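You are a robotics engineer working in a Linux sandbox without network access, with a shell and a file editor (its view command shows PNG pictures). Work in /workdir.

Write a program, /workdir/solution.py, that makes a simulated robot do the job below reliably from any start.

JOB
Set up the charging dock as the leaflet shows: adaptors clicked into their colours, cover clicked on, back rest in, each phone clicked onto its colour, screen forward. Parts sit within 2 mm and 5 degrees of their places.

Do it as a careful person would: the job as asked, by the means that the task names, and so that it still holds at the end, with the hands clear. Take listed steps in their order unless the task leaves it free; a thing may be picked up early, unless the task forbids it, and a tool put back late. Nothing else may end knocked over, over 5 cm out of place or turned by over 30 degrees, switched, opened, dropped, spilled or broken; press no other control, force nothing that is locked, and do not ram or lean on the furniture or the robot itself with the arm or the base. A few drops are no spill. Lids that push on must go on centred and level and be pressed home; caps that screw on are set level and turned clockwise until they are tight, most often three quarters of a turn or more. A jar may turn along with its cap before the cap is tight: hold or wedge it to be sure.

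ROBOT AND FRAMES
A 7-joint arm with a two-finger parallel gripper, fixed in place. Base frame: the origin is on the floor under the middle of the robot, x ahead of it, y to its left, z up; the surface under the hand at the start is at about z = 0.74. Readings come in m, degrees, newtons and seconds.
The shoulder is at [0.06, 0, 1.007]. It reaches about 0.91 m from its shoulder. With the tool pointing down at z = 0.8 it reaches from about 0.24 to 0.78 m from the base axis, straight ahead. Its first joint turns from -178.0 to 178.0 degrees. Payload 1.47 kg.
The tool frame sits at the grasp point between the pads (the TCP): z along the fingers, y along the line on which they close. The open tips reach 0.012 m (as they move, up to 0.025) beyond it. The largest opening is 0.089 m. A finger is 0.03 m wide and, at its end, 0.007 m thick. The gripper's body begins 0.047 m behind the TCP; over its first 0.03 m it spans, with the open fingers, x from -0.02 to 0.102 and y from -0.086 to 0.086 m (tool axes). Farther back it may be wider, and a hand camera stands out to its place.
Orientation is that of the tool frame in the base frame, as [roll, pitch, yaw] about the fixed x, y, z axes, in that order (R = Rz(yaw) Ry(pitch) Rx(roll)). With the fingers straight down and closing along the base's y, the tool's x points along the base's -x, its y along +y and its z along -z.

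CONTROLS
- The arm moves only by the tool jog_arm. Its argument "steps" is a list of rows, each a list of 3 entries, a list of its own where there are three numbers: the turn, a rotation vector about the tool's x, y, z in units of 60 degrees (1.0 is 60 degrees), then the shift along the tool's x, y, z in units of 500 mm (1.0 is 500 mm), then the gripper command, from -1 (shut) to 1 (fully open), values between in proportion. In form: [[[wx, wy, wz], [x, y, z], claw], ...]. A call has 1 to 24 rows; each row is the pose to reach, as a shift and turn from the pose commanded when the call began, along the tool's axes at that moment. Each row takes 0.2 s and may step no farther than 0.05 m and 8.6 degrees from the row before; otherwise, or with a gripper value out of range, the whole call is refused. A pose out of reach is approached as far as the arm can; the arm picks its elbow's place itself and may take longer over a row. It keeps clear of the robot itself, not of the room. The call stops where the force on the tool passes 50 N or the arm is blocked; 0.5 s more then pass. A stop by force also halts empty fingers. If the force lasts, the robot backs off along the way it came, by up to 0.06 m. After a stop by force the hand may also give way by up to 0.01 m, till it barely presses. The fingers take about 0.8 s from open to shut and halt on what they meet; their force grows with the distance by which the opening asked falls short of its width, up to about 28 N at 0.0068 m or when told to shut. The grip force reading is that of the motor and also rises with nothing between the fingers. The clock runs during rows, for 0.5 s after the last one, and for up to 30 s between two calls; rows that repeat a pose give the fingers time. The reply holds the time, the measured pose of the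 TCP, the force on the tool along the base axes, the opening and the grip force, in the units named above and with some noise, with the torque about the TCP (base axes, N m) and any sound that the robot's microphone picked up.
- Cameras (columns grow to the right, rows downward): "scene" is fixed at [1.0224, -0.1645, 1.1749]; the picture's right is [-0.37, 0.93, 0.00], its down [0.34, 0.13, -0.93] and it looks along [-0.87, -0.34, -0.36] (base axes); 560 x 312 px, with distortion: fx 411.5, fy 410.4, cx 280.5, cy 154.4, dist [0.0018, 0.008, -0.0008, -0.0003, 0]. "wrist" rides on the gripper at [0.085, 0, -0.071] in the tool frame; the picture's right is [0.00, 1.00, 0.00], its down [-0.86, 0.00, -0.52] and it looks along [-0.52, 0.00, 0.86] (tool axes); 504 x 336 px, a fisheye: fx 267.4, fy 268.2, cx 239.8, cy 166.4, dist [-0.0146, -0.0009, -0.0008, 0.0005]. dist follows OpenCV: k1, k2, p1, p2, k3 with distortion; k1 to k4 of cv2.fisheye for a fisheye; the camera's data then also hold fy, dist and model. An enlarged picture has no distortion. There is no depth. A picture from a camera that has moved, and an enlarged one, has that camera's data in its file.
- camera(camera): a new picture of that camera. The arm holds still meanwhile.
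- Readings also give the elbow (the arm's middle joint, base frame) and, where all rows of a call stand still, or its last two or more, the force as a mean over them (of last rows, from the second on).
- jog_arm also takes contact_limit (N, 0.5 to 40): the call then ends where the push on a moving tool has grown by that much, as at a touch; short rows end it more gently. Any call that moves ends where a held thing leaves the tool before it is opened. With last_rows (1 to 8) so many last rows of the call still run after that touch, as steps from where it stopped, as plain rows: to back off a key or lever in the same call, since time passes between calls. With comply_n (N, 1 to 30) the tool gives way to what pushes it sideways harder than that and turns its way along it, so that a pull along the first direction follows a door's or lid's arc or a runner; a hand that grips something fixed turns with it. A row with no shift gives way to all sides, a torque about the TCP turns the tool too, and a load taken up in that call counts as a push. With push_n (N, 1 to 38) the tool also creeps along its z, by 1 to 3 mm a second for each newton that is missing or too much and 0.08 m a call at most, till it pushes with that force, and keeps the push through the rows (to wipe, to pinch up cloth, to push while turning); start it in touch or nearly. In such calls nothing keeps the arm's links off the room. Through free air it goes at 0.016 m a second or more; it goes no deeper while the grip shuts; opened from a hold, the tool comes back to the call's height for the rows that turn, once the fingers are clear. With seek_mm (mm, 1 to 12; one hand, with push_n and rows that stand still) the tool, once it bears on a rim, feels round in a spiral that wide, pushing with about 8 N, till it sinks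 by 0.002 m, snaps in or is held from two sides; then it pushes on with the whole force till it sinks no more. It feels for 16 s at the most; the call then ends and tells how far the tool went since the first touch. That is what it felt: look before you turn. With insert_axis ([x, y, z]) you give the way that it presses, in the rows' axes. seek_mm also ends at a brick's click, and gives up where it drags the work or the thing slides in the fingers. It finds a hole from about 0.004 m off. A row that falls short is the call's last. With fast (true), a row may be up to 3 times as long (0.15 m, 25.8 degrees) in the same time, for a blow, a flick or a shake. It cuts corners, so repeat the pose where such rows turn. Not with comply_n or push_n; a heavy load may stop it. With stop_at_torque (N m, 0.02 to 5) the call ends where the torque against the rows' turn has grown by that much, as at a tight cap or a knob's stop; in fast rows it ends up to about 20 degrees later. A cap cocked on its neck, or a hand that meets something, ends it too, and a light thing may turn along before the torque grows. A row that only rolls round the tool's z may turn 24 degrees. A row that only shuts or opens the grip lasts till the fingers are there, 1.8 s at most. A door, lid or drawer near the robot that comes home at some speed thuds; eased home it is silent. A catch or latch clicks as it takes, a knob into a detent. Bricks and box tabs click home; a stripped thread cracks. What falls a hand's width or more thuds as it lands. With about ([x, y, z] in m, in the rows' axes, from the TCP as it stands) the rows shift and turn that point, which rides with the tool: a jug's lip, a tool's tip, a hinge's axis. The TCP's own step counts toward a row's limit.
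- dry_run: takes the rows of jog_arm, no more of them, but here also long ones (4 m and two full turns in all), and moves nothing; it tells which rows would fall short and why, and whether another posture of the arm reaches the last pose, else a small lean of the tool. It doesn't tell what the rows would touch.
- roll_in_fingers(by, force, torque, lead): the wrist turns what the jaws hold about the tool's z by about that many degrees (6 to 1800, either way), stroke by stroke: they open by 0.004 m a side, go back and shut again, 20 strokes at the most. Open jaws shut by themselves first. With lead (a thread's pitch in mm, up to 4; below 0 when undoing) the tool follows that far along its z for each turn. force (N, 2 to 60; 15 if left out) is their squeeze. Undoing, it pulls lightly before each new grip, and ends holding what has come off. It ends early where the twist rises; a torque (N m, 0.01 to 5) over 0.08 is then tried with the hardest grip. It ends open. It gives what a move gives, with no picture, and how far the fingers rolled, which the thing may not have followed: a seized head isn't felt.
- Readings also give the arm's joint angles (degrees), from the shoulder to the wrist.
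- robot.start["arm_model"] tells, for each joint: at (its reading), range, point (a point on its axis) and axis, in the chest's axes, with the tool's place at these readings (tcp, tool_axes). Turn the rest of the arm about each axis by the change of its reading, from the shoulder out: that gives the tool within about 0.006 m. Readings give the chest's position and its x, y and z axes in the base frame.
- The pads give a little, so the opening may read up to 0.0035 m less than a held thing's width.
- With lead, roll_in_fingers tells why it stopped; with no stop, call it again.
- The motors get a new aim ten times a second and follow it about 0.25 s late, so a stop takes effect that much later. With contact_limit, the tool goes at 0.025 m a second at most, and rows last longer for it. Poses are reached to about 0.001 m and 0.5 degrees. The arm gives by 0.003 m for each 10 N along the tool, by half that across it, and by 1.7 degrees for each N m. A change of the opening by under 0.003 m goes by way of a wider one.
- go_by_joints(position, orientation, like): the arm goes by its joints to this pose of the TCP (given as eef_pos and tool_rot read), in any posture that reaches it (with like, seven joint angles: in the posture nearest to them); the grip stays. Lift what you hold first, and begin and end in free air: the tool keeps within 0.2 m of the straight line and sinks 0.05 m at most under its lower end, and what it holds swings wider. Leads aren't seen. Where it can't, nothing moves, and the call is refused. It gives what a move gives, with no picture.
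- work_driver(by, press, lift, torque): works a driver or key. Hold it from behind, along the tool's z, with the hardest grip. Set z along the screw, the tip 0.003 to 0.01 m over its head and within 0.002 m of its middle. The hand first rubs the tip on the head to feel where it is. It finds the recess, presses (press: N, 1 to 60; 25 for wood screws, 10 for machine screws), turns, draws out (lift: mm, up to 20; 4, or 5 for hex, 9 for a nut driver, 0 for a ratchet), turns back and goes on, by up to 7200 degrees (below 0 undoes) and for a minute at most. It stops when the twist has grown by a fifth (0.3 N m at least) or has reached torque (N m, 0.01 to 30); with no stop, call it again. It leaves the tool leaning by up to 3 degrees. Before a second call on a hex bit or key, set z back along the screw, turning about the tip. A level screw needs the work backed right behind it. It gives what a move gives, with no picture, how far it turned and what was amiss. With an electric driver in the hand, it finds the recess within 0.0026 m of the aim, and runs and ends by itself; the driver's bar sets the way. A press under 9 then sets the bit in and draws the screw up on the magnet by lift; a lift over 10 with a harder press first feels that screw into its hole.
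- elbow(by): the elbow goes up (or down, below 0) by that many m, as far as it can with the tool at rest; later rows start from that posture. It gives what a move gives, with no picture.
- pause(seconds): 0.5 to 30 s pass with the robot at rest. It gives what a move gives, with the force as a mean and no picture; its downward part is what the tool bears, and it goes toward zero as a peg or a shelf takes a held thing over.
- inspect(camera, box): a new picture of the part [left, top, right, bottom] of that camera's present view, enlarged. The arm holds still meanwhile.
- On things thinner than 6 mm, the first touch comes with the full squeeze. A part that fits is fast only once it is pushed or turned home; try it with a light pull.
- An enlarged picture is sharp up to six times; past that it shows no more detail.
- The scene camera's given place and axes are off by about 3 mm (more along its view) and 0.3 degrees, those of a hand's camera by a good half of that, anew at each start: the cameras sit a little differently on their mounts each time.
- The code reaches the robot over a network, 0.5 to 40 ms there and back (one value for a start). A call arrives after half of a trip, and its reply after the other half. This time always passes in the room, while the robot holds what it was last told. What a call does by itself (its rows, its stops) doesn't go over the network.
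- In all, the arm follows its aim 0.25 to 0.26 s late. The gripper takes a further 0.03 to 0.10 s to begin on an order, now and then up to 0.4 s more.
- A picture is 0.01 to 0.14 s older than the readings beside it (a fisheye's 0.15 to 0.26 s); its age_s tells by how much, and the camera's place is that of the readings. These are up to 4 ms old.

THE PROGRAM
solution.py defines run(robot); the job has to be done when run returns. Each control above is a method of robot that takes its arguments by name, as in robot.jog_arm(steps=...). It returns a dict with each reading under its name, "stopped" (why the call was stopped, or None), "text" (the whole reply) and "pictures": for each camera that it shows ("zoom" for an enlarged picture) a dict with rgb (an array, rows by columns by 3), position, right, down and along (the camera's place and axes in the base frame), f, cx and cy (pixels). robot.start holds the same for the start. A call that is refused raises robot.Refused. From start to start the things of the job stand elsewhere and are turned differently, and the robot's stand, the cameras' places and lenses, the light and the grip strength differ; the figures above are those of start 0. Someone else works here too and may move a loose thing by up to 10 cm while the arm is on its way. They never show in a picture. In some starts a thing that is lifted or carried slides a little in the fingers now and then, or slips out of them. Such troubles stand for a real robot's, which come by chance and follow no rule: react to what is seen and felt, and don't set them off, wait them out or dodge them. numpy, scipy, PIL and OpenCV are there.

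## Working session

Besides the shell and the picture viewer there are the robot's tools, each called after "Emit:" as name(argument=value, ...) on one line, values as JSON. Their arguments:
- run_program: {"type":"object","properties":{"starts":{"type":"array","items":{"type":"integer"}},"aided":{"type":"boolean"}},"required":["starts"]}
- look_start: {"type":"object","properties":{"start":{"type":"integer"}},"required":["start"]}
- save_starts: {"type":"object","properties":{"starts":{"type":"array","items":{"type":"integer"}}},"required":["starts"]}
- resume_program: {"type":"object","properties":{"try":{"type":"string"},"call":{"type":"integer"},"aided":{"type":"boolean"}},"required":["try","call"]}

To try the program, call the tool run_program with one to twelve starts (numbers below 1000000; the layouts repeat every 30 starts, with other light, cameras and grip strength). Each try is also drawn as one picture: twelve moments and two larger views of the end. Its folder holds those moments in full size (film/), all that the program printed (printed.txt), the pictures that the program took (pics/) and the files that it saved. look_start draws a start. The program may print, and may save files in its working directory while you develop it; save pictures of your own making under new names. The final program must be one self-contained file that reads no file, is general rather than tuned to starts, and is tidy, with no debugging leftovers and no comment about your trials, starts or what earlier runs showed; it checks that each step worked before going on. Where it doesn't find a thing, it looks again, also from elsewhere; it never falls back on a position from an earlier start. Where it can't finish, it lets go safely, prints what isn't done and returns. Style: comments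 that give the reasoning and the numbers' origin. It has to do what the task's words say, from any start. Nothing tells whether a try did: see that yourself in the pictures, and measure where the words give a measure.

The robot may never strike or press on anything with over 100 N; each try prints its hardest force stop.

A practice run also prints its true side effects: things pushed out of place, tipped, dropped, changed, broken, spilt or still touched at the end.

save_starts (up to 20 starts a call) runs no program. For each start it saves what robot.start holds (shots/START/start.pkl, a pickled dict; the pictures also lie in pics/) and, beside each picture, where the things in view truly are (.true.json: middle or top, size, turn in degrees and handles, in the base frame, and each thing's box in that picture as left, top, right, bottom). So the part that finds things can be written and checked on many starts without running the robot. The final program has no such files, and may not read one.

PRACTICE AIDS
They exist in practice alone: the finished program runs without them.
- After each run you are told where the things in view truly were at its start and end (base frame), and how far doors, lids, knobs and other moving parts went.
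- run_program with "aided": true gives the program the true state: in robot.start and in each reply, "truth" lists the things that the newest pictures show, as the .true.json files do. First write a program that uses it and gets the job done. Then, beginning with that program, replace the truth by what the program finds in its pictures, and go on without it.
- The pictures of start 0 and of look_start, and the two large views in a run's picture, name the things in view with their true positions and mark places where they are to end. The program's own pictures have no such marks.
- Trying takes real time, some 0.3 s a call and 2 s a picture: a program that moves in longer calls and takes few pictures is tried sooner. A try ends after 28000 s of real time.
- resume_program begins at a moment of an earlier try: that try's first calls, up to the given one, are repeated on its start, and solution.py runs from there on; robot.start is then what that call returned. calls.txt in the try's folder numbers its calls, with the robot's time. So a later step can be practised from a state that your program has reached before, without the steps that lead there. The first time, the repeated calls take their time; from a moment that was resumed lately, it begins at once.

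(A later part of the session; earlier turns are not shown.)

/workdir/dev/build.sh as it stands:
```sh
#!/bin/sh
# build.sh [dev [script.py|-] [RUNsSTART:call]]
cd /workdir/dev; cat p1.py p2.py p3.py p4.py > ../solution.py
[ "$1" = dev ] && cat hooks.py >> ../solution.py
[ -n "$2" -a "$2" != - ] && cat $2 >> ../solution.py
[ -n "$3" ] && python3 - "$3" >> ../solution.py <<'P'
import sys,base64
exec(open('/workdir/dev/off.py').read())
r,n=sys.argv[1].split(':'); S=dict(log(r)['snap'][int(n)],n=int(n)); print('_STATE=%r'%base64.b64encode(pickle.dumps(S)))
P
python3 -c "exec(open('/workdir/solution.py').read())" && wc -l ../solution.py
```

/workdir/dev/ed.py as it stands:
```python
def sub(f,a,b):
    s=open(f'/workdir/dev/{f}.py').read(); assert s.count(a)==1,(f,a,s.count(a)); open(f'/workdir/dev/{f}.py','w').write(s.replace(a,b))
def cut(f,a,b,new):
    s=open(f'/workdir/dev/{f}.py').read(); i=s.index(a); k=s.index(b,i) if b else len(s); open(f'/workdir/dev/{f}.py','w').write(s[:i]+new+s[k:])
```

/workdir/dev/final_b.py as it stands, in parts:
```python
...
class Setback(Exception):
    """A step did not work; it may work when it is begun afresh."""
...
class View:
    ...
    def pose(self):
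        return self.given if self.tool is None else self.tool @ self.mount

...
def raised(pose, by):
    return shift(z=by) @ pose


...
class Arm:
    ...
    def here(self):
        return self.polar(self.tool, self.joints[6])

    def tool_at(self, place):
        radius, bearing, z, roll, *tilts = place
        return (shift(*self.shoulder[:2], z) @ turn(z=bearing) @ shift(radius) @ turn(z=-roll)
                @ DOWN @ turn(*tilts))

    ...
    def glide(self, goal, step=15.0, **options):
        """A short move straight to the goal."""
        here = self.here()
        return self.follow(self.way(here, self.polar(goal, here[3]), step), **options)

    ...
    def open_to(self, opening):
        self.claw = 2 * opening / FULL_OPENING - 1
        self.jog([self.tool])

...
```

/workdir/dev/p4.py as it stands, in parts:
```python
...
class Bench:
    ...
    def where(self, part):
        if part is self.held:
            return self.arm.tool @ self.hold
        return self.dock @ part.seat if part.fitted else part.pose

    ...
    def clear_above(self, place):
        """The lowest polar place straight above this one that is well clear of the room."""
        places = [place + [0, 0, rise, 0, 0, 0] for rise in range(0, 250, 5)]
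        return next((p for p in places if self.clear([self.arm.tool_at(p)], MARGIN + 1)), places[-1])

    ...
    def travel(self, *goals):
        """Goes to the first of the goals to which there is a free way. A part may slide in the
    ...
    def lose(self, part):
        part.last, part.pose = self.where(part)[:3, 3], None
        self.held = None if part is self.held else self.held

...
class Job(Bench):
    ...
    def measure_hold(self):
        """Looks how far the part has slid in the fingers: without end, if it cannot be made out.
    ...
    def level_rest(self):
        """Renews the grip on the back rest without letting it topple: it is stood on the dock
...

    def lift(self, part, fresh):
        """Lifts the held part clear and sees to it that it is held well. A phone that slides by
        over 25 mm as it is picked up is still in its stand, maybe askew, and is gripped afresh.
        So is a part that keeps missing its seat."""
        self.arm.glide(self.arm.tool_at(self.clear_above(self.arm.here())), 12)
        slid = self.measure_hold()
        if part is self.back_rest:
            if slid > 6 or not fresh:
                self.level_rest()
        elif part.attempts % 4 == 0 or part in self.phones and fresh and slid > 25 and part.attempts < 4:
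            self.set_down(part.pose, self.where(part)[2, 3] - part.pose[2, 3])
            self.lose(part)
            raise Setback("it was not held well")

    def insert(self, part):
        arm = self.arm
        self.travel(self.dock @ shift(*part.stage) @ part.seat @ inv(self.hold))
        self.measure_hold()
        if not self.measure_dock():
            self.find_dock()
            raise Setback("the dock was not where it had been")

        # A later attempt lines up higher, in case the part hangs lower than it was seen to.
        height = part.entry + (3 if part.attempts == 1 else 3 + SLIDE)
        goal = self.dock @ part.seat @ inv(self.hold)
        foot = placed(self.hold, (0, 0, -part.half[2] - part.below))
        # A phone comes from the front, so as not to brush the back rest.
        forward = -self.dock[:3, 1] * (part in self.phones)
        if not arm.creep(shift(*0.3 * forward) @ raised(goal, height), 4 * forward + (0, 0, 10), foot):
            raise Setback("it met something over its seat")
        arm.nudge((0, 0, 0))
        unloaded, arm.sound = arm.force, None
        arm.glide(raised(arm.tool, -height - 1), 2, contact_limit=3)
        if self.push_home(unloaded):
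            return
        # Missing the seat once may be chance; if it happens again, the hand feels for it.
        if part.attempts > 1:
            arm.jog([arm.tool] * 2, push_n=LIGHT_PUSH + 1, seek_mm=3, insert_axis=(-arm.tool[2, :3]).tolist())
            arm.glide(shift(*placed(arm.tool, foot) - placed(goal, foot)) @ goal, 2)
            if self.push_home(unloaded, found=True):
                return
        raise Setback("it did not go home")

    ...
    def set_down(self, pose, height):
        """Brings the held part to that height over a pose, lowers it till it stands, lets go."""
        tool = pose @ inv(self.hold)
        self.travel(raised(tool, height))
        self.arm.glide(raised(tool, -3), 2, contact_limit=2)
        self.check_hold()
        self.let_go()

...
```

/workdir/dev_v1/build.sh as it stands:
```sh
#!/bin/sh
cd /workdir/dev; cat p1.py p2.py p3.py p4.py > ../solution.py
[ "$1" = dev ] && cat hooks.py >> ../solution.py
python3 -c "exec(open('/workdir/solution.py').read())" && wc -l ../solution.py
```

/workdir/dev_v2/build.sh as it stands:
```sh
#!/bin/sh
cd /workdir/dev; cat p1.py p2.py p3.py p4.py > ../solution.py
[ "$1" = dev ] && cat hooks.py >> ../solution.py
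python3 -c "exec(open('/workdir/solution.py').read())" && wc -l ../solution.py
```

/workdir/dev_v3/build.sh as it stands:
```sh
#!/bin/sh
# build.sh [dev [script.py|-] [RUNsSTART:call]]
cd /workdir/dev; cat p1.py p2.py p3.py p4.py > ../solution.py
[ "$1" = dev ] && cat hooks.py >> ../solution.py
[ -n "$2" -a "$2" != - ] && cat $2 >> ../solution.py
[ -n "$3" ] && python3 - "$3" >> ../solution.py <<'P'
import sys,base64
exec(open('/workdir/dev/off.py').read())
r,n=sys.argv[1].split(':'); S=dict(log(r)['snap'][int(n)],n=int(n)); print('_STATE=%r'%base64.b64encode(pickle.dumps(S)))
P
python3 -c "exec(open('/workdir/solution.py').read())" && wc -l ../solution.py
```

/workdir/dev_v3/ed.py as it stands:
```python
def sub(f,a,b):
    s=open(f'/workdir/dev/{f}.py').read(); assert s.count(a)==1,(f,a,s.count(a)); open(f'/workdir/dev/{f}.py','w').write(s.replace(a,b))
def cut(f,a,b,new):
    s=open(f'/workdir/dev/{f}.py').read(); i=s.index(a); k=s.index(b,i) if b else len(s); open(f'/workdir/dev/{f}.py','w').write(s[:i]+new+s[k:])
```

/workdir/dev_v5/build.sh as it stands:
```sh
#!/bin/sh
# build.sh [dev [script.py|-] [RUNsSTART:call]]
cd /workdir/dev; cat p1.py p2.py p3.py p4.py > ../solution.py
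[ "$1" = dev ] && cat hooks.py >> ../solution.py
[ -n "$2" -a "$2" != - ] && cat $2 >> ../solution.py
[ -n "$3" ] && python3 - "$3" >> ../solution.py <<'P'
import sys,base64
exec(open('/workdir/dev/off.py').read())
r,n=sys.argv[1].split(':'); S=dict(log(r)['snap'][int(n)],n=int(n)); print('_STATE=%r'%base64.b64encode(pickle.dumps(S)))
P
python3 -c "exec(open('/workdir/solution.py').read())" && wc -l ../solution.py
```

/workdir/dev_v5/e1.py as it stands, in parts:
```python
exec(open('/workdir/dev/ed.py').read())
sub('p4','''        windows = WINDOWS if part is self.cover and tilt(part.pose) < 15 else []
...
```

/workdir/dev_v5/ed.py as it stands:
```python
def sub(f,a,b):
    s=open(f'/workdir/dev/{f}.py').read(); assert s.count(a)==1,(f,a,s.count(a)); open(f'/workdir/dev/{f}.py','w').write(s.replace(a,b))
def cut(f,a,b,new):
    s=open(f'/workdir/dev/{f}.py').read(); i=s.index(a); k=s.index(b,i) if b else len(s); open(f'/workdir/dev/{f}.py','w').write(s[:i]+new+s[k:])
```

View /workdir/dev/b.png

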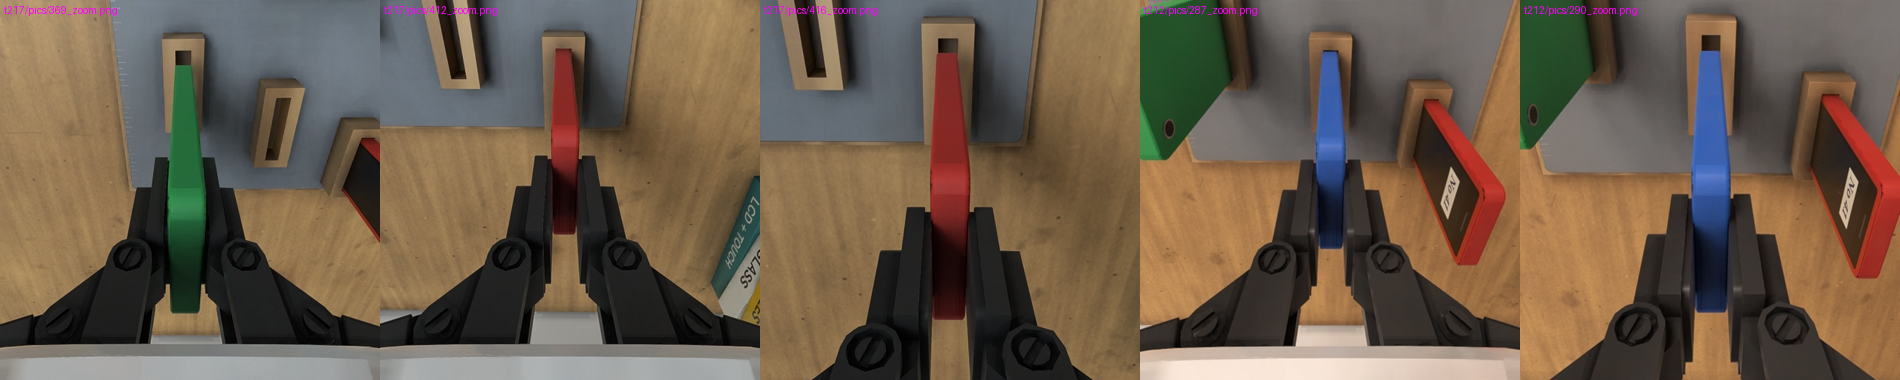

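```bash
cd /workdir; python3 - <<'E'
exec(open('dev/ed.py').read())
cut('p4','    def lift(self, part, fresh):','    def insert(self, part):','''    def lift(self, part, fresh):
        """Lifts the held part clear and sees to it that it is held well. A phone that has slid
        so far that it is still in its stand, or so askew that it cannot be made out, is gripped
        afresh. So is a part that keeps missing its seat."""
        self.arm.glide(self.arm.tool_at(self.clear_above(self.arm.here())), 12)
        slid = self.measure_hold()
        height = self.where(part)[2, 3] - part.pose[2, 3]
        stayed = part in self.phones and fresh and (height < part.sunk - 1 or slid == np.inf)
        if part is self.back_rest:
            if slid > 6 or not fresh:
                self.level_rest()
        elif part.attempts % 4 == 0 or stayed and part.attempts < 4:
            self.set_down(part.pose, height)
            self.lose(part)
            raise Setback("it was not held well")

''')
sub('p4','''        """Brings the held part to that height over a pose, lowers it till it stands, lets go."""
        tool = pose @ inv(self.hold)
        self.travel(raised(tool, height))
''','''        """Brings the held part to that height over a pose, unless it hangs right over it already,
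        lowers it till it stands, and lets go."""
        tool = pose @ inv(self.hold)
        if norm((self.where(self.held) - pose)[:2, 3]) > 8:
            self.travel(raised(tool, height))
''')
E
cat > dev/script_slide.py <<'E'
_SL={'blue phone':[33],'green phone':[28,24],'red phone':[30,36]}
_lift0=Job.lift
def _lift(s,p,fresh):
    if fresh and _SL.get(p.name):
        d=_SL[p.name].pop(0); print('EMULATE',p.name,d)
        s.arm.open_to(15); s.arm.glide(raised(s.arm.tool,d)); s.arm.open_to(0)
    return _lift0(s,p,fresh)
Job.lift=_lift
E
grep -n "PICK blue phone" runs/061_start58/log.txt
```

```text
100:[252] PICK blue phone [232.2, -9.7, 40.0, 0.5, -0.0, 0.6] tips [0.0, 0.0, 19.0] w 10.6 26.6 polar [538.0, -89.0, 857.0, -90.0, -0.0, -0.0]
```

```bash
cd /workdir; sh dev/build.sh dev script_slide.py 061s58:252
```

```text
1731 ../solution.py
```

Emit:
resume_program(try="061_start58", call=252, aided=true)

```text
start 58: the program ran to its end; ended at 752 s after 345 calls; force stops 0; side effects: none; picture: runs/072_start58/film.png
truly, at the start (base frame, m): white back rest middle [0.3, -0.646, 0.784], turned -180.0 degrees; red adaptor middle [0.515, -0.598, 0.766], turned -180.0 degrees; green adaptor middle [0.515, -0.478, 0.766], turned 180.0 degrees; blue adaptor middle [0.515, -0.538, 0.766], turned -180.0 degrees; dark dock cover middle [0.178, -0.388, 0.753], turned -16.0 degrees; red cased phone middle [0.031, -0.616, 0.812], turned -180.0 degrees; green cased phone middle [0.105, -0.46, 0.812], turned -180.0 degrees; blue cased phone middle [0.068, -0.538, 0.812], turned -180.0 degrees; white charging dock middle [0.3, -0.548, 0.76], turned -180.0 degrees; grey work board middle [0.3, -0.538, 0.755], turned -180.0 degrees
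truly, at the end (base frame, m): white back rest middle [0.3, -0.556, 0.81], turned -180.0 degrees; dark dock cover middle [0.3, -0.546, 0.779], turned -180.0 degrees; red cased phone middle [0.378, -0.548, 0.847], turned 180.0 degrees; green cased phone middle [0.3, -0.548, 0.847], turned 180.0 degrees; blue cased phone middle [0.222, -0.548, 0.847], turned 180.0 degrees; white charging dock middle [0.3, -0.548, 0.76], turned -180.0 degrees; grey work board middle [0.3, -0.538, 0.755], turned -180.0 degrees; dock leaflet middle [0.328, -0.811, 0.873], turned -179.0 degrees
slide green phone [0.0, 0.0, -28.2, 0.0, 0.0, 0.0] TRUE-ERR [-0.4, 0.3, 0.5, 0.0, 0.0, -0.1] tilt 0
green phone, attempt 1: it was not held well
EMULATE green phone 24
slide green phone [-0.0, 0.0, -24.2, 0.0, -0.0, 0.0] TRUE-ERR [0.0, 0.0, 0.4, -0.0, -0.0, -0.5] tilt 0
EMULATE red phone 30
slide red phone [0.0, 0.0, -30.7, 0.0, 0.0, -0.0] TRUE-ERR [-0.0, -0.6, 0.4, 0.0, 0.0, -0.1] tilt 0
red phone, attempt 1: it was not held well
EMULATE red phone 36
slide red phone [0.0, 0.0, -37.7, 0.0, -0.0, -0.0] TRUE-ERR [-0.8, 0.4, -0.4, -0.1, 0.0, -0.1] tilt 0
red phone, attempt 2: it was not held well
lean 1.0
calls 597 real 819
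```

```bash
cd /workdir; grep -v "nudge\|creep\|measure_dock\|^slide" runs/072_start58/log.txt | cut -c1-190
```

```text
[254] PICK blue phone [232.2, -9.7, 40.0, 0.5, -0.0, 0.6] tips [0.0, 0.0, 19.0] w 10.6 26.6 polar [538.0, -89.0, 857.0, -90.0, -0.0, -0.0]
  [258] measure blue phone share 0.92 d [-0.5, 0.5, -0.0, -0.4, -0.0, -0.6] TRUE-ERR [-0.2, 0.5, 0.7, 0.1, -0.0, 0.0] tilt 0
EMULATE blue phone 33
[268] PLACE blue phone w 11.0
  [271] hold blue phone 33.21 of 14 [0, 0, 0, 0, 0, 0, 0, 0, 0, 0, 71, 77, 38, 38] best [0.1, -0.3, -32.5, -0.3, 0.6, -0.0] used [-0.0, 0.0, -32.5, 0.0, -0.0, 0.0] TRUE-ERR [-0.1, 0.1, 0.8, 
[271] SETDOWN w 10.5
    [272] stopped in row 9: the force on the tool changed by as much as was asked; the commanded pose now lies on the ro
blue phone, attempt 1: it was not held well
    [300] untwist [-67.9, 15.5, -30.7, 103.0, 19.2, 68.7, 61.0] -> [-90.2, 13.4, -5.6, 103.4, 12.3, 67.2, 65.7]
[305] LOCATED blue phone views [285, 291, 298, 305] [232.1, -9.7, 39.7, -0.0, -0.0, -0.3] shares [0.61, 0.61, 0.61, 0.61] TRUE-ERR [0.2, -0.0, 0.4, 0.0, -0.0, -0.3] tilt 0 2s
[305] PICK blue phone [232.1, -9.7, 39.7, -0.0, -0.0, -0.3] tips [0.0, 0.0, 19.0] w 10.6 26.6 polar [538.0, -89.0, 857.0, -89.0, -0.0, -0.0]
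  [311] measure blue phone share 0.94 d [-0.1, -0.2, -0.0, -0.0, 0.0, 0.2] TRUE-ERR [0.1, -0.2, 0.4, -0.0, 0.0, -0.1] tilt 0
[318] PLACE blue phone w 10.3
  [321] hold blue phone 0.72 of 14 [87, 86, 36, 0, 0, 0, 0, 0, 0, 22, 36, 36, 35, 30] best [0.2, -0.0, 0.2, -0.0, 0.1, -0.1] used [0.0, 0.0, -0.0, -0.0, 0.0, 0.0] TRUE-ERR [-0.5, 0.0, 0.4, -
  [327] hold blue phone 0.72 of 14 [84, 38, 0, 0, 0, 0, 0, 0, 0, 0, 0, 0, 0, 0] best [0.2, 0.1, 0.2, 0.0, 0.1, -0.1] used [0.0, 0.0, -0.0, -0.0, 0.0, 0.0] TRUE-ERR [-0.3, -0.3, 0.1, 0.0, 0.2
    [335] heard: snap stopped in row 12: the force on the tool changed by as much as was asked; the commanded pose now lies on the r
[341] PICK green phone [193.9, -87.6, 40.0, 0.0, 0.0, -0.3] tips [0.0, 0.0, 19.0] w 10.6 26.6 polar [462.0, -84.0, 857.0, -84.0, -0.0, 0.0]
  [347] measure green phone share 0.93 d [0.6, 0.3, -0.0, 0.0, 0.0, 0.3] TRUE-ERR [-0.4, 0.4, 0.7, 0.0, 0.0, -0.1] tilt 0
EMULATE green phone 28
[357] PLACE green phone w 10.3
  [360] hold green phone 28.37 of 14 [0, 0, 0, 0, 0, 0, 0, 0, 82, 83, 40, 40, 40, 0] best [0.1, -0.0, -28.4, -0.1, 0.6, 0.0] used [0.0, 0.0, -28.2, 0.0, 0.0, 0.0] TRUE-ERR [-0.4, 0.3, 0.5, 0
[360] SETDOWN w 10.3
    [361] stopped in row 9: the force on the tool changed by as much as was asked; the commanded pose now lies on the ro
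green phone, attempt 1: it was not held well
[393] LOCATED green phone views [374, 380, 387, 393] [195.1, -87.3, 40.0, -0.0, -0.0, -0.1] shares [0.52, 0.52, 0.52, 0.52] TRUE-ERR [0.1, -0.6, 0.7, -0.0, 0.0, -0.2] tilt 0 1s
[393] PICK green phone [195.1, -87.3, 40.0, -0.0, -0.0, -0.1] tips [0.0, 0.0, 19.0] w 10.6 26.6 polar [463.0, -84.0, 857.0, -84.0, 0.0, 0.0]
  [399] measure green phone share 0.91 d [-0.1, 0.1, -0.0, -0.1, -0.0, 0.1] TRUE-ERR [0.0, -0.5, 0.7, -0.1, -0.0, -0.1] tilt 0
EMULATE green phone 24
[412] PLACE green phone w 10.7
  [415] hold green phone 24.76 of 14 [0, 0, 0, 0, 0, 0, 0, 59, 61, 40, 38, 38, 40, 0] best [0.2, 0.1, -24.1, -0.0, 0.4, -0.0] used [-0.0, 0.0, -24.2, 0.0, -0.0, 0.0] TRUE-ERR [0.0, 0.0, 0.4,
  [423] hold green phone 24.76 of 14 [86, 39, 39, 0, 0, 0, 0, 0, 0, 0, 0, 0, 0, 0] best [-0.1, 0.2, 0.4, 0.1, 0.3, -0.1] used [-0.0, 0.0, 0.0, 0.0, -0.0, 0.0] TRUE-ERR [0.5, -0.2, -0.1, -0.1
    [431] stopped in row 12: the force on the tool changed by as much as was asked; the commanded pose now lies on the r
    [432] heard: snap
[438] PICK red phone [269.0, 67.9, 40.1, 0.0, 0.0, 0.1] tips [0.0, 0.0, 19.0] w 10.6 26.6 polar [616.0, -93.0, 857.0, -93.0, -0.0, 0.0]
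  [442] measure red phone share 0.90 d [-0.5, 0.6, -0.0, -0.1, 0.0, -0.0] TRUE-ERR [-0.3, 0.2, 0.8, -0.0, 0.0, -0.0] tilt 0
EMULATE red phone 30
[458] PLACE red phone w 10.8
  [461] hold red phone 30.45 of 14 [0, 0, 0, 0, 0, 0, 0, 0, 0, 87, 89, 38, 40, 40] best [-0.2, 0.1, -30.6, 0.1, 0.6, -0.1] used [0.0, 0.0, -30.7, 0.0, 0.0, -0.0] TRUE-ERR [-0.0, -0.6, 0.4, 0
[461] SETDOWN w 10.5
    [462] stopped in row 9: the force on the tool changed by as much as was asked; the commanded pose now lies on the ro
red phone, attempt 1: it was not held well
    [490] untwist [-75.4, 33.3, -31.9, 79.0, 27.1, 77.7, 59.1] -> [-88.7, 30.2, -12.7, 79.8, 16.5, 74.8, 65.0]
    [492] untwist [-77.6, 6.0, -23.4, 120.1, 23.3, 40.9, 125.7] -> [-97.8, 5.6, -2.7, 120.2, 20.0, 40.1, 127.8]
[496] LOCATED red phone views [475, 481, 488, 496] [268.6, 69.2, 39.8, -0.0, -0.0, -0.2] shares [0.51, 0.51, 0.51, 0.51] TRUE-ERR [-0.2, -0.2, 0.5, 0.0, -0.0, -0.2] tilt 0 2s
[496] PICK red phone [268.6, 69.2, 39.8, -0.0, -0.0, -0.2] tips [0.0, 0.0, 19.0] w 10.6 26.6 polar [617.0, -93.0, 857.0, -92.0, -0.0, -0.0]
    [501] untwist [-112.6, 33.7, 27.0, 82.5, -15.9, 67.5, -83.5] -> [-96.0, 31.1, 4.5, 82.8, -2.8, 66.0, -91.0]
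  [503] measure red phone share 0.91 d [-0.1, 0.1, 0.0, -0.1, 0.0, 0.0] TRUE-ERR [-0.3, -0.1, 0.5, -0.1, 0.0, -0.2] tilt 0
EMULATE red phone 36
[513] PLACE red phone w 10.5
  [516] hold red phone 36.80 of 14 [0, 0, 0, 0, 0, 0, 0, 0, 0, 0, 38, 86, 87, 89] best [1.0, 0.2, -37.7, 0.0, 0.2, -0.0] used [0.0, 0.0, -37.7, 0.0, -0.0, -0.0] TRUE-ERR [-0.8, 0.4, -0.4, -0
[516] SETDOWN w 10.5
    [517] stopped in row 7: the force on the tool changed by as much as was asked; the commanded pose now lies on the ro
red phone, attempt 2: it was not held well
    [545] untwist [-80.5, 31.9, -24.6, 79.3, 23.3, 76.5, 61.6] -> [-93.1, 29.9, -6.9, 79.6, 13.9, 74.5, 66.9]
[550] LOCATED red phone views [530, 536, 543, 550] [269.4, 69.0, 39.7, -0.0, -0.0, -0.2] shares [0.51, 0.51, 0.51, 0.51] TRUE-ERR [0.6, -0.4, 0.4, -0.0, -0.0, -0.3] tilt 0 1s
[550] PICK red phone [269.4, 69.0, 39.7, -0.0, -0.0, -0.2] tips [0.0, 0.0, 19.0] w 10.6 26.6 polar [617.0, -93.0, 857.0, -92.0, 0.0, -0.0]
  [556] measure red phone share 0.90 d [0.0, -0.0, 0.0, -0.1, 0.0, 0.2] TRUE-ERR [0.6, -0.4, 0.4, -0.1, 0.0, -0.1] tilt 0
[563] PLACE red phone w 10.3
  [566] hold red phone 0.22 of 14 [90, 38, 36, 0, 0, 0, 0, 0, 0, 0, 0, 0, 0, 0] best [-0.1, 0.1, 0.1, -0.0, 0.2, -0.1] used [-0.0, 0.0, -0.0, 0.0, 0.0, 0.0] TRUE-ERR [-0.3, 0.3, 0.8, -0.2, 0
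    [569] untwist [-97.4, 1.9, 22.3, 124.0, -1.2, 54.3, -74.1] -> [-97.4, 1.9, 22.3, 124.0, -1.2, 54.3, -74.1]
    [571] untwist [-87.1, 1.9, 27.9, 122.4, -0.7, 56.1, -58.6] -> [-64.1, 1.7, 4.7, 122.4, 0.2, 56.1, -59.3]
  [575] hold red phone 0.22 of 14 [82, 36, 0, 0, 0, 0, 0, 0, 0, 0, 0, 0, 0, 0] best [-0.3, 0.1, 0.1, 0.0, -0.0, -0.1] used [-0.0, 0.0, -0.0, 0.0, 0.0, 0.0] TRUE-ERR [0.1, 0.3, 0.3, 0.4, -0.2
    [586] heard: snap stopped in row 12: the force on the tool changed by as much as was asked; the commanded pose now lies on the r
[596] lean 1.0 TRUE-ERR [0.2, 0.3, 0.7, 0.0, 0.0, -0.0] tilt 0
lean 1.0
calls 597 real 819
```

```bash
cd /workdir; sh dev/build.sh; cp solution.py dev/final_c.py; diff dev/final_b.py dev/final_c.py; grep -c "hooks\|_STATE\|truth" solution.py
```

```text
1564 ../solution.py
1339,1341c1339,1341
<         """Lifts the held part clear and sees to it that it is held well. A phone that slides by
<         over 25 mm as it is picked up is still in its stand, maybe askew, and is gripped afresh.
<         So is a part that keeps missing its seat."""
---
>         """Lifts the held part clear and sees to it that it is held well. A phone that has slid
>         so far that it is still in its stand, or so askew that it cannot be made out, is gripped
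>         afresh. So is a part that keeps missing its seat."""
1343a1344,1345
>         height = self.where(part)[2, 3] - part.pose[2, 3]
>         stayed = part in self.phones and fresh and (height < part.sunk - 1 or slid == np.inf)
1347,1348c1349,1350
<         elif part.attempts % 4 == 0 or part in self.phones and fresh and slid > 25 and part.attempts < 4:
<             self.set_down(part.pose, self.where(part)[2, 3] - part.pose[2, 3])
---
>         elif part.attempts % 4 == 0 or stayed and part.attempts < 4:
>             self.set_down(part.pose, height)
1388c1390,1391
<         """Brings the held part to that height over a pose, lowers it till it stands, lets go."""
---
>         """Brings the held part to that height over a pose, unless it hangs right over it already,
>         lowers it till it stands, and lets go."""
1390c1393,1394
<         self.travel(raised(tool, height))
---
>         if norm((self.where(self.held) - pose)[:2, 3]) > 8:
>             self.travel(raised(tool, height))
0
```

Emit:
run_program(starts=[322,323,324,325,326,327,328,329,317,302,312,307])

```text
start 322: the program ran to its end; ended at 500 s after 412 calls; force stops 0; side effects: none; picture: runs/073_start322/film.png
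truly, at the start (base frame, m): white back rest middle [0.25, -0.646, 0.784], turned 180.0 degrees; red adaptor middle [0.465, -0.598, 0.766], turned -180.0 degrees; green adaptor middle [0.465, -0.478, 0.766], turned 180.0 degrees; blue adaptor middle [0.465, -0.538, 0.766], turned -180.0 degrees; dark dock cover middle [0.275, -0.416, 0.755], turned 167.0 degrees; red cased phone middle [-0.019, -0.616, 0.812], turned -180.0 degrees; green cased phone middle [0.055, -0.46, 0.812], turned -180.0 degrees; blue cased phone middle [0.018, -0.538, 0.812], turned -180.0 degrees
truly, at the end (base frame, m): white back rest middle [0.25, -0.557, 0.81], turned 180.0 degrees; dark dock cover middle [0.25, -0.546, 0.779], turned 180.0 degrees; red cased phone middle [0.328, -0.548, 0.847], turned -180.0 degrees; green cased phone middle [0.25, -0.548, 0.847], turned -180.0 degrees; blue cased phone middle [0.172, -0.548, 0.847], turned 180.0 degrees; white charging dock middle [0.25, -0.548, 0.76], turned 180.0 degrees; grey work board middle [0.25, -0.538, 0.755], turned 180.0 degrees; dock leaflet middle [0.163, -0.821, 0.873], turned -179.0 degrees
green adaptor, attempt 1: the arm was stopped on its way

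start 323: the program ran to its end; ended at 444 s after 368 calls; force stops 0; side effects: none; picture: runs/073_start323/film.png
truly, at the start (base frame, m): white back rest middle [0.2, -0.646, 0.784], turned 180.0 degrees; red adaptor middle [0.415, -0.598, 0.766], turned 180.0 degrees; green adaptor middle [0.415, -0.478, 0.766], turned 180.0 degrees; blue adaptor middle [0.415, -0.538, 0.766], turned 180.0 degrees; dark dock cover middle [0.198, -0.364, 0.753], turned 70.0 degrees; red cased phone middle [-0.069, -0.616, 0.812], turned 180.0 degrees; green cased phone middle [0.005, -0.46, 0.812], turned 180.0 degrees; blue cased phone middle [-0.032, -0.538, 0.812], turned 180.0 degrees; white charging dock middle [0.2, -0.548, 0.76], turned 180.0 degrees; grey work board middle [0.2, -0.538, 0.755], turned 180.0 degrees
truly, at the end (base frame, m): white back rest middle [0.2, -0.556, 0.81], turned 180.0 degrees; dark dock cover middle [0.2, -0.546, 0.779], turned 180.0 degrees; red cased phone middle [0.278, -0.548, 0.847], turned 180.0 degrees; green cased phone middle [0.2, -0.548, 0.847], turned 180.0 degrees; blue cased phone middle [0.122, -0.548, 0.847], turned 180.0 degrees; white charging dock middle [0.2, -0.548, 0.76], turned 180.0 degrees; grey work board middle [0.2, -0.538, 0.755], turned -180.0 degrees; dock leaflet middle [0.077, -0.794, 0.873], turned 178.0 degrees

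start 324: the program ran to its end; ended at 588 s after 473 calls; force stops 0; side effects: none; picture: runs/073_start324/film.png
truly, at the start (base frame, m): white back rest middle [0.3, -0.646, 0.784], turned 180.0 degrees; red adaptor middle [0.515, -0.598, 0.766], turned -180.0 degrees; green adaptor middle [0.515, -0.478, 0.766], turned 180.0 degrees; blue adaptor middle [0.515, -0.538, 0.766], turned -180.0 degrees; dark dock cover middle [0.314, -0.417, 0.755], turned -170.0 degrees; red cased phone middle [0.031, -0.616, 0.812], turned -180.0 degrees; green cased phone middle [0.105, -0.46, 0.812], turned -180.0 degrees; blue cased phone middle [0.068, -0.538, 0.812], turned -180.0 degrees
truly, at the end (base frame, m): white back rest middle [0.3, -0.557, 0.81], turned -180.0 degrees; dark dock cover middle [0.3, -0.546, 0.779], turned -180.0 degrees; red cased phone middle [0.378, -0.548, 0.847], turned 180.0 degrees; green cased phone middle [0.3, -0.548, 0.847], turned 180.0 degrees; blue cased phone middle [0.222, -0.548, 0.847], turned 180.0 degrees; white charging dock middle [0.3, -0.548, 0.76], turned -180.0 degrees; grey work board middle [0.3, -0.538, 0.755], turned 180.0 degrees; dock leaflet middle [0.368, -0.793, 0.873], turned -179.0 degrees
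blue adaptor, attempt 1: the arm was stopped on its way
green phone, attempt 1: it was not held well

start 325: the program ran to its end; ended at 454 s after 372 calls; force stops 0; side effects: none; picture: runs/073_start325/film.png
truly, at the start (base frame, m): white back rest middle [0.696, 0.2, 0.784], turned -90.0 degrees; red adaptor middle [0.648, 0.415, 0.766], turned -90.0 degrees; green adaptor middle [0.528, 0.415, 0.766], turned -90.0 degrees; blue adaptor middle [0.588, 0.415, 0.766], turned -90.0 degrees; dark dock cover middle [0.665, 0.48, 0.755], turned 172.0 degrees; red cased phone middle [0.666, -0.069, 0.812], turned -90.0 degrees; green cased phone middle [0.51, 0.005, 0.812], turned -90.0 degrees; blue cased phone middle [0.588, -0.032, 0.812], turned -90.0 degrees; white charging dock middle [0.598, 0.2, 0.76], turned -90.0 degrees; grey work board middle [0.588, 0.2, 0.755], turned -90.0 degrees
truly, at the end (base frame, m): white back rest middle [0.607, 0.201, 0.81], turned -90.0 degrees; dark dock cover middle [0.596, 0.2, 0.779], turned -90.0 degrees; red cased phone middle [0.598, 0.278, 0.847], turned -90.0 degrees; green cased phone middle [0.598, 0.2, 0.847], turned -90.0 degrees; blue cased phone middle [0.598, 0.122, 0.847], turned -90.0 degrees; white charging dock middle [0.598, 0.2, 0.76], turned -90.0 degrees; grey work board middle [0.588, 0.2, 0.755], turned -90.0 degrees; dock leaflet middle [0.845, 0.203, 0.873], turned -91.0 degrees

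start 326: the program ran to its end; ended at 1168 s after 794 calls; force stops 0; side effects: none; picture: runs/073_start326/film.png
truly, at the start (base frame, m): white back rest middle [0.696, 0.3, 0.784], turned -90.0 degrees; red adaptor middle [0.648, 0.515, 0.766], turned -90.0 degrees; green adaptor middle [0.528, 0.515, 0.766], turned -90.0 degrees; blue adaptor middle [0.588, 0.515, 0.766], turned -90.0 degrees; dark dock cover middle [0.393, 0.251, 0.747], turned 80.0 degrees; red cased phone middle [0.666, 0.031, 0.812], turned -90.0 degrees; green cased phone middle [0.51, 0.105, 0.812], turned -90.0 degrees; blue cased phone middle [0.588, 0.068, 0.812], turned -90.0 degrees; white charging dock middle [0.598, 0.3, 0.76], turned -90.0 degrees; grey work board middle [0.588, 0.3, 0.755], turned -90.0 degrees
truly, at the end (base frame, m): white back rest middle [0.696, 0.3, 0.784], turned -90.0 degrees; red adaptor middle [0.598, 0.379, 0.776], turned -90.0 degrees; green adaptor middle [0.598, 0.301, 0.776], turned -90.0 degrees; blue adaptor middle [0.515, 0.189, 0.757], turned 150.0 degrees; dark dock cover middle [0.393, 0.251, 0.747], turned 80.0 degrees; red cased phone middle [0.666, 0.031, 0.812], turned -90.0 degrees; green cased phone middle [0.51, 0.105, 0.812], turned -90.0 degrees; blue cased phone middle [0.588, 0.068, 0.812], turned -90.0 degrees; grey work board middle [0.588, 0.3, 0.755], turned -90.0 degrees; white charging dock middle [0.598, 0.3, 0.76], turned -90.0 degrees; dock leaflet middle [0.858, 0.361, 0.873], turned -92.0 degrees
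blue adaptor, attempt 1: the arm was stopped on its way
blue adaptor, attempt 2: it first had to be set right
blue adaptor, attempt 3: it first had to be set right
blue adaptor, attempt 4: it first had to be set right
blue adaptor, attempt 5: it first had to be set right
blue adaptor, attempt 6: it first had to be set right
blue adaptor, attempt 7: it first had to be set right
blue adaptor, attempt 8: it first had to be set right
blue adaptor, attempt 9: it first had to be set right
blue adaptor, attempt 10: it first had to be set right
blue adaptor, attempt 11: it first had to be set right
blue adaptor, attempt 12: it first had to be set right
blue adaptor, attempt 13: it first had to be set right
blue adaptor, attempt 14: it first had to be set right
blue adaptor, attempt 15: it first had to be set right
Gave up. blue adaptor: no success in 15 attempts
Not fitted: blue adaptor, dark cover, white back rest, blue phone, green phone, red phone

start 327: the program ran to its end; ended at 449 s after 374 calls; force stops 0; side effects: none; picture: runs/073_start327/film.png
truly, at the start (base frame, m): white back rest middle [0.2, -0.646, 0.784], turned -180.0 degrees; red adaptor middle [0.415, -0.598, 0.766], turned -180.0 degrees; green adaptor middle [0.415, -0.478, 0.766], turned 180.0 degrees; blue adaptor middle [0.415, -0.538, 0.766], turned -180.0 degrees; dark dock cover middle [0.234, -0.349, 0.752], turned -48.0 degrees; red cased phone middle [-0.069, -0.616, 0.812], turned -180.0 degrees; green cased phone middle [0.005, -0.46, 0.812], turned -180.0 degrees; blue cased phone middle [-0.032, -0.538, 0.812], turned -180.0 degrees; white charging dock middle [0.2, -0.548, 0.76], turned -180.0 degrees; grey work board middle [0.2, -0.538, 0.755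], turned -180.0 degrees; yellow spares carton middle [-0.272, -0.867, 0.815], turned -176.0 degrees; white spares carton middle [-0.265, -0.87, 0.785], turned 177.0 degrees
truly, at the end (base frame, m): white back rest middle [0.2, -0.557, 0.81], turned -180.0 degrees; dark dock cover middle [0.2, -0.546, 0.779], turned -180.0 degrees; red cased phone middle [0.278, -0.548, 0.847], turned -180.0 degrees; green cased phone middle [0.2, -0.548, 0.847], turned -180.0 degrees; blue cased phone middle [0.122, -0.548, 0.847], turned -180.0 degrees; white charging dock middle [0.2, -0.548, 0.76], turned 180.0 degrees; grey work board middle [0.2, -0.538, 0.755], turned 180.0 degrees; dock leaflet middle [0.283, -0.806, 0.873], turned 180.0 degrees

start 328: the program ran to its end; ended at 505 s after 392 calls; force stops 0; side effects: none; picture: runs/073_start328/film.png
truly, at the start (base frame, m): white back rest middle [0.3, -0.646, 0.784], turned -180.0 degrees; red adaptor middle [0.515, -0.598, 0.766], turned -180.0 degrees; green adaptor middle [0.515, -0.478, 0.766], turned 180.0 degrees; blue adaptor middle [0.515, -0.538, 0.766], turned -180.0 degrees; dark dock cover middle [0.178, -0.388, 0.753], turned -16.0 degrees; red cased phone middle [0.031, -0.616, 0.812], turned -180.0 degrees; green cased phone middle [0.105, -0.46, 0.812], turned -180.0 degrees; blue cased phone middle [0.068, -0.538, 0.812], turned -180.0 degrees
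truly, at the end (base frame, m): white back rest middle [0.301, -0.557, 0.81], turned 180.0 degrees; dark dock cover middle [0.3, -0.546, 0.779], turned 180.0 degrees; red cased phone middle [0.378, -0.548, 0.847], turned 180.0 degrees; green cased phone middle [0.3, -0.548, 0.847], turned 180.0 degrees; blue cased phone middle [0.222, -0.548, 0.847], turned 180.0 degrees; white charging dock middle [0.3, -0.548, 0.76], turned 180.0 degrees; grey work board middle [0.3, -0.538, 0.755], turned -180.0 degrees; dock leaflet middle [0.328, -0.811, 0.873], turned -179.0 degrees
dark cover, attempt 1: it is not where it was

start 329: the program ran to its end; ended at 446 s after 366 calls; force stops 0; side effects: none; picture: runs/073_start329/film.png
truly, at the start (base frame, m): white back rest middle [0.696, 0.25, 0.784], turned -90.0 degrees; red adaptor middle [0.648, 0.465, 0.766], turned -90.0 degrees; green adaptor middle [0.528, 0.465, 0.766], turned -90.0 degrees; blue adaptor middle [0.588, 0.465, 0.766], turned -90.0 degrees; dark dock cover middle [0.417, 0.287, 0.753], turned -48.0 degrees; red cased phone middle [0.666, -0.019, 0.812], turned -90.0 degrees; green cased phone middle [0.51, 0.055, 0.812], turned -90.0 degrees; blue cased phone middle [0.588, 0.018, 0.812], turned -90.0 degrees
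truly, at the end (base frame, m): white back rest middle [0.606, 0.25, 0.81], turned -90.0 degrees; dark dock cover middle [0.596, 0.25, 0.779], turned -90.0 degrees; red cased phone middle [0.598, 0.328, 0.847], turned -90.0 degrees; green cased phone middle [0.598, 0.25, 0.847], turned -90.0 degrees; blue cased phone middle [0.598, 0.172, 0.847], turned -90.0 degrees; white charging dock middle [0.598, 0.25, 0.76], turned -90.0 degrees; grey work board middle [0.588, 0.25, 0.755], turned -90.0 degrees; dock leaflet middle [0.839, 0.276, 0.873], turned -89.0 degrees

start 317: the program ran to its end; ended at 561 s after 436 calls; force stops 0; side effects: none; picture: runs/073_start317/film.png
truly, at the start (base frame, m): white back rest middle [0.746, 0.2, 0.784], turned -90.0 degrees; red adaptor middle [0.698, 0.415, 0.766], turned -90.0 degrees; green adaptor middle [0.578, 0.415, 0.766], turned -90.0 degrees; blue adaptor middle [0.638, 0.415, 0.766], turned -90.0 degrees; dark dock cover middle [0.419, 0.254, 0.747], turned 66.0 degrees; red cased phone middle [0.716, -0.069, 0.812], turned -90.0 degrees; green cased phone middle [0.56, 0.005, 0.812], turned -90.0 degrees; blue cased phone middle [0.638, -0.032, 0.812], turned -90.0 degrees; white charging dock middle [0.648, 0.2, 0.76], turned -90.0 degrees; grey work board middle [0.638, 0.2, 0.755], turned -90.0 degrees
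truly, at the end (base frame, m): white back rest middle [0.657, 0.2, 0.81], turned -90.0 degrees; dark dock cover middle [0.646, 0.2, 0.779], turned -90.0 degrees; red cased phone middle [0.648, 0.278, 0.847], turned -90.0 degrees; green cased phone middle [0.648, 0.2, 0.847], turned -90.0 degrees; blue cased phone middle [0.648, 0.122, 0.847], turned -90.0 degrees; white charging dock middle [0.648, 0.2, 0.76], turned -90.0 degrees; grey work board middle [0.638, 0.2, 0.755], turned -90.0 degrees; dock leaflet middle [0.899, 0.109, 0.873], turned -87.0 degrees
blue adaptor, attempt 1: it did not go home
dark cover, attempt 1: the arm was stopped on its way

start 302: the program ran to its end; ended at 459 s after 375 calls; force stops 0; side effects: none; picture: runs/073_start302/film.png
truly, at the start (base frame, m): white back rest middle [0.2, -0.646, 0.784], turned 180.0 degrees; red adaptor middle [0.415, -0.598, 0.766], turned 180.0 degrees; green adaptor middle [0.415, -0.478, 0.766], turned 180.0 degrees; blue adaptor middle [0.415, -0.538, 0.766], turned 180.0 degrees; dark dock cover middle [0.188, -0.376, 0.752], turned -11.0 degrees; red cased phone middle [-0.069, -0.616, 0.812], turned 180.0 degrees; green cased phone middle [0.005, -0.46, 0.812], turned 180.0 degrees; blue cased phone middle [-0.032, -0.538, 0.812], turned 180.0 degrees
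truly, at the end (base frame, m): white back rest middle [0.201, -0.556, 0.81], turned -180.0 degrees; dark dock cover middle [0.2, -0.546, 0.779], turned -180.0 degrees; red cased phone middle [0.278, -0.548, 0.847], turned -180.0 degrees; green cased phone middle [0.2, -0.548, 0.847], turned 180.0 degrees; blue cased phone middle [0.122, -0.548, 0.847], turned -180.0 degrees; white charging dock middle [0.2, -0.548, 0.76], turned 180.0 degrees; grey work board middle [0.2, -0.538, 0.755], turned -180.0 degrees; dock leaflet middle [0.124, -0.801, 0.873], turned -176.0 degrees

start 312: the program ran to its end; ended at 471 s after 377 calls; force stops 0; side effects: none; picture: runs/073_start312/film.png
truly, at the start (base frame, m): white back rest middle [0.746, 0.2, 0.784], turned -90.0 degrees; red adaptor middle [0.698, 0.415, 0.766], turned -90.0 degrees; green adaptor middle [0.578, 0.415, 0.766], turned -90.0 degrees; blue adaptor middle [0.638, 0.415, 0.766], turned -90.0 degrees; dark dock cover middle [0.474, 0.24, 0.753], turned 145.0 degrees; red cased phone middle [0.716, -0.069, 0.812], turned -90.0 degrees; green cased phone middle [0.56, 0.005, 0.812], turned -90.0 degrees; blue cased phone middle [0.638, -0.032, 0.812], turned -90.0 degrees; white charging dock middle [0.648, 0.2, 0.76], turned -90.0 degrees; grey work board middle [0.638, 0.2, 0.755], turned -90.0 degrees
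truly, at the end (base frame, m): white back rest middle [0.656, 0.2, 0.81], turned -90.0 degrees; dark dock cover middle [0.646, 0.2, 0.779], turned -90.0 degrees; red cased phone middle [0.648, 0.278, 0.847], turned -90.0 degrees; green cased phone middle [0.648, 0.2, 0.847], turned -90.0 degrees; blue cased phone middle [0.648, 0.122, 0.847], turned -90.0 degrees; white charging dock middle [0.648, 0.2, 0.76], turned -90.0 degrees; grey work board middle [0.638, 0.2, 0.755], turned -90.0 degrees; dock leaflet middle [0.896, 0.195, 0.873], turned -93.0 degrees

start 307: the program ran to its end; ended at 460 s after 381 calls; force stops 0; side effects: none; picture: runs/073_start307/film.png
truly, at the start (base frame, m): white back rest middle [0.25, -0.646, 0.784], turned 180.0 degrees; red adaptor middle [0.465, -0.598, 0.766], turned 180.0 degrees; green adaptor middle [0.465, -0.478, 0.766], turned 180.0 degrees; blue adaptor middle [0.465, -0.538, 0.766], turned 180.0 degrees; dark dock cover middle [0.176, -0.346, 0.752], turned 109.0 degrees; red cased phone middle [-0.019, -0.616, 0.812], turned 180.0 degrees; green cased phone middle [0.055, -0.46, 0.812], turned 180.0 degrees; blue cased phone middle [0.018, -0.538, 0.812], turned 180.0 degrees
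truly, at the end (base frame, m): white back rest middle [0.251, -0.557, 0.81], turned 180.0 degrees; dark dock cover middle [0.25, -0.546, 0.779], turned 180.0 degrees; red cased phone middle [0.328, -0.548, 0.847], turned 180.0 degrees; green cased phone middle [0.25, -0.548, 0.847], turned 180.0 degrees; blue cased phone middle [0.172, -0.548, 0.847], turned 179.0 degrees; white charging dock middle [0.25, -0.548, 0.76], turned 180.0 degrees; grey work board middle [0.25, -0.538, 0.755], turned -180.0 degrees; dock leaflet middle [0.266, -0.801, 0.873], turned -177.0 degrees
```

```bash
cd /workdir; ls runs/073_start326/pics | grep png | tr '\n' ' ' | sed 's/_zoom.png/z/g;s/_wrist.png/w/g'; python3 - <<'E'
from PIL import Image, ImageDraw
import glob
fs=sorted(glob.glob('/workdir/runs/073_start326/pics/*zoom.png'),key=lambda f:int(f.split('/')[-1].split('_')[0]))
fs=[f for f in fs if int(f.split('/')[-1].split('_')[0])>145][:32]
W=Image.new('RGB',(8*230,4*230))
for k,f in enumerate(fs):
    im=Image.open(f).convert('RGB'); im.thumbnail((230,230)); ImageDraw.Draw(im).text((4,4),f.split('/')[-1],fill=(255,0,255)); W.paste(im,(k%8*230,k//8*230))
W.save('/workdir/dev/b.png')
E
```

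```text
000_scene.png 000w 001_scene.png 006w 007z 010z 015z 020z 025w 026z 027z 028z 029z 030z 031z 036w 037z 038z 044w 045z 050w 056z 075z 081z 082z 108z 122z 132z 133z 155z 166z 176w 177z 182w 183z 187w 188z 194w 195z 200w 201z 224w 225z 230w 231z 235w 236z 242w 243z 248w 249z 273w 274z 278w 279z 284w 285z 290w 291z 296w 297z 319w 320z 324w 325z 329w 330z 336w 337z 342w 343z 367w 368z 372w 373z 377w 378z 383w 384z 390w 391z 413w 414z 419w 420z 424w 425z 430w 431z 436w 437z 461w 462z 467w 468z 472w 473z 478w 479z 484w 485z 508w 509z 513w 514z 519w 520z 525w 526z 531w 532z 558w 559z 563w 564z 568w 569z 575w 576z 582w 583z 608w 609z 613w 614z 618w 619z 624w 625z 630w 631z 658w 659z 664w 665z 669w 670z 676w 677z 682w 683z 707w 708z 712w 713z 717w 718z 723w 724z 729w 730z 757w 758z 763w 764z 768w 769z 774w 775z 780w 781z 806w 807z 811w 812z 816w 817z 822w 823z 828w 829z 
```

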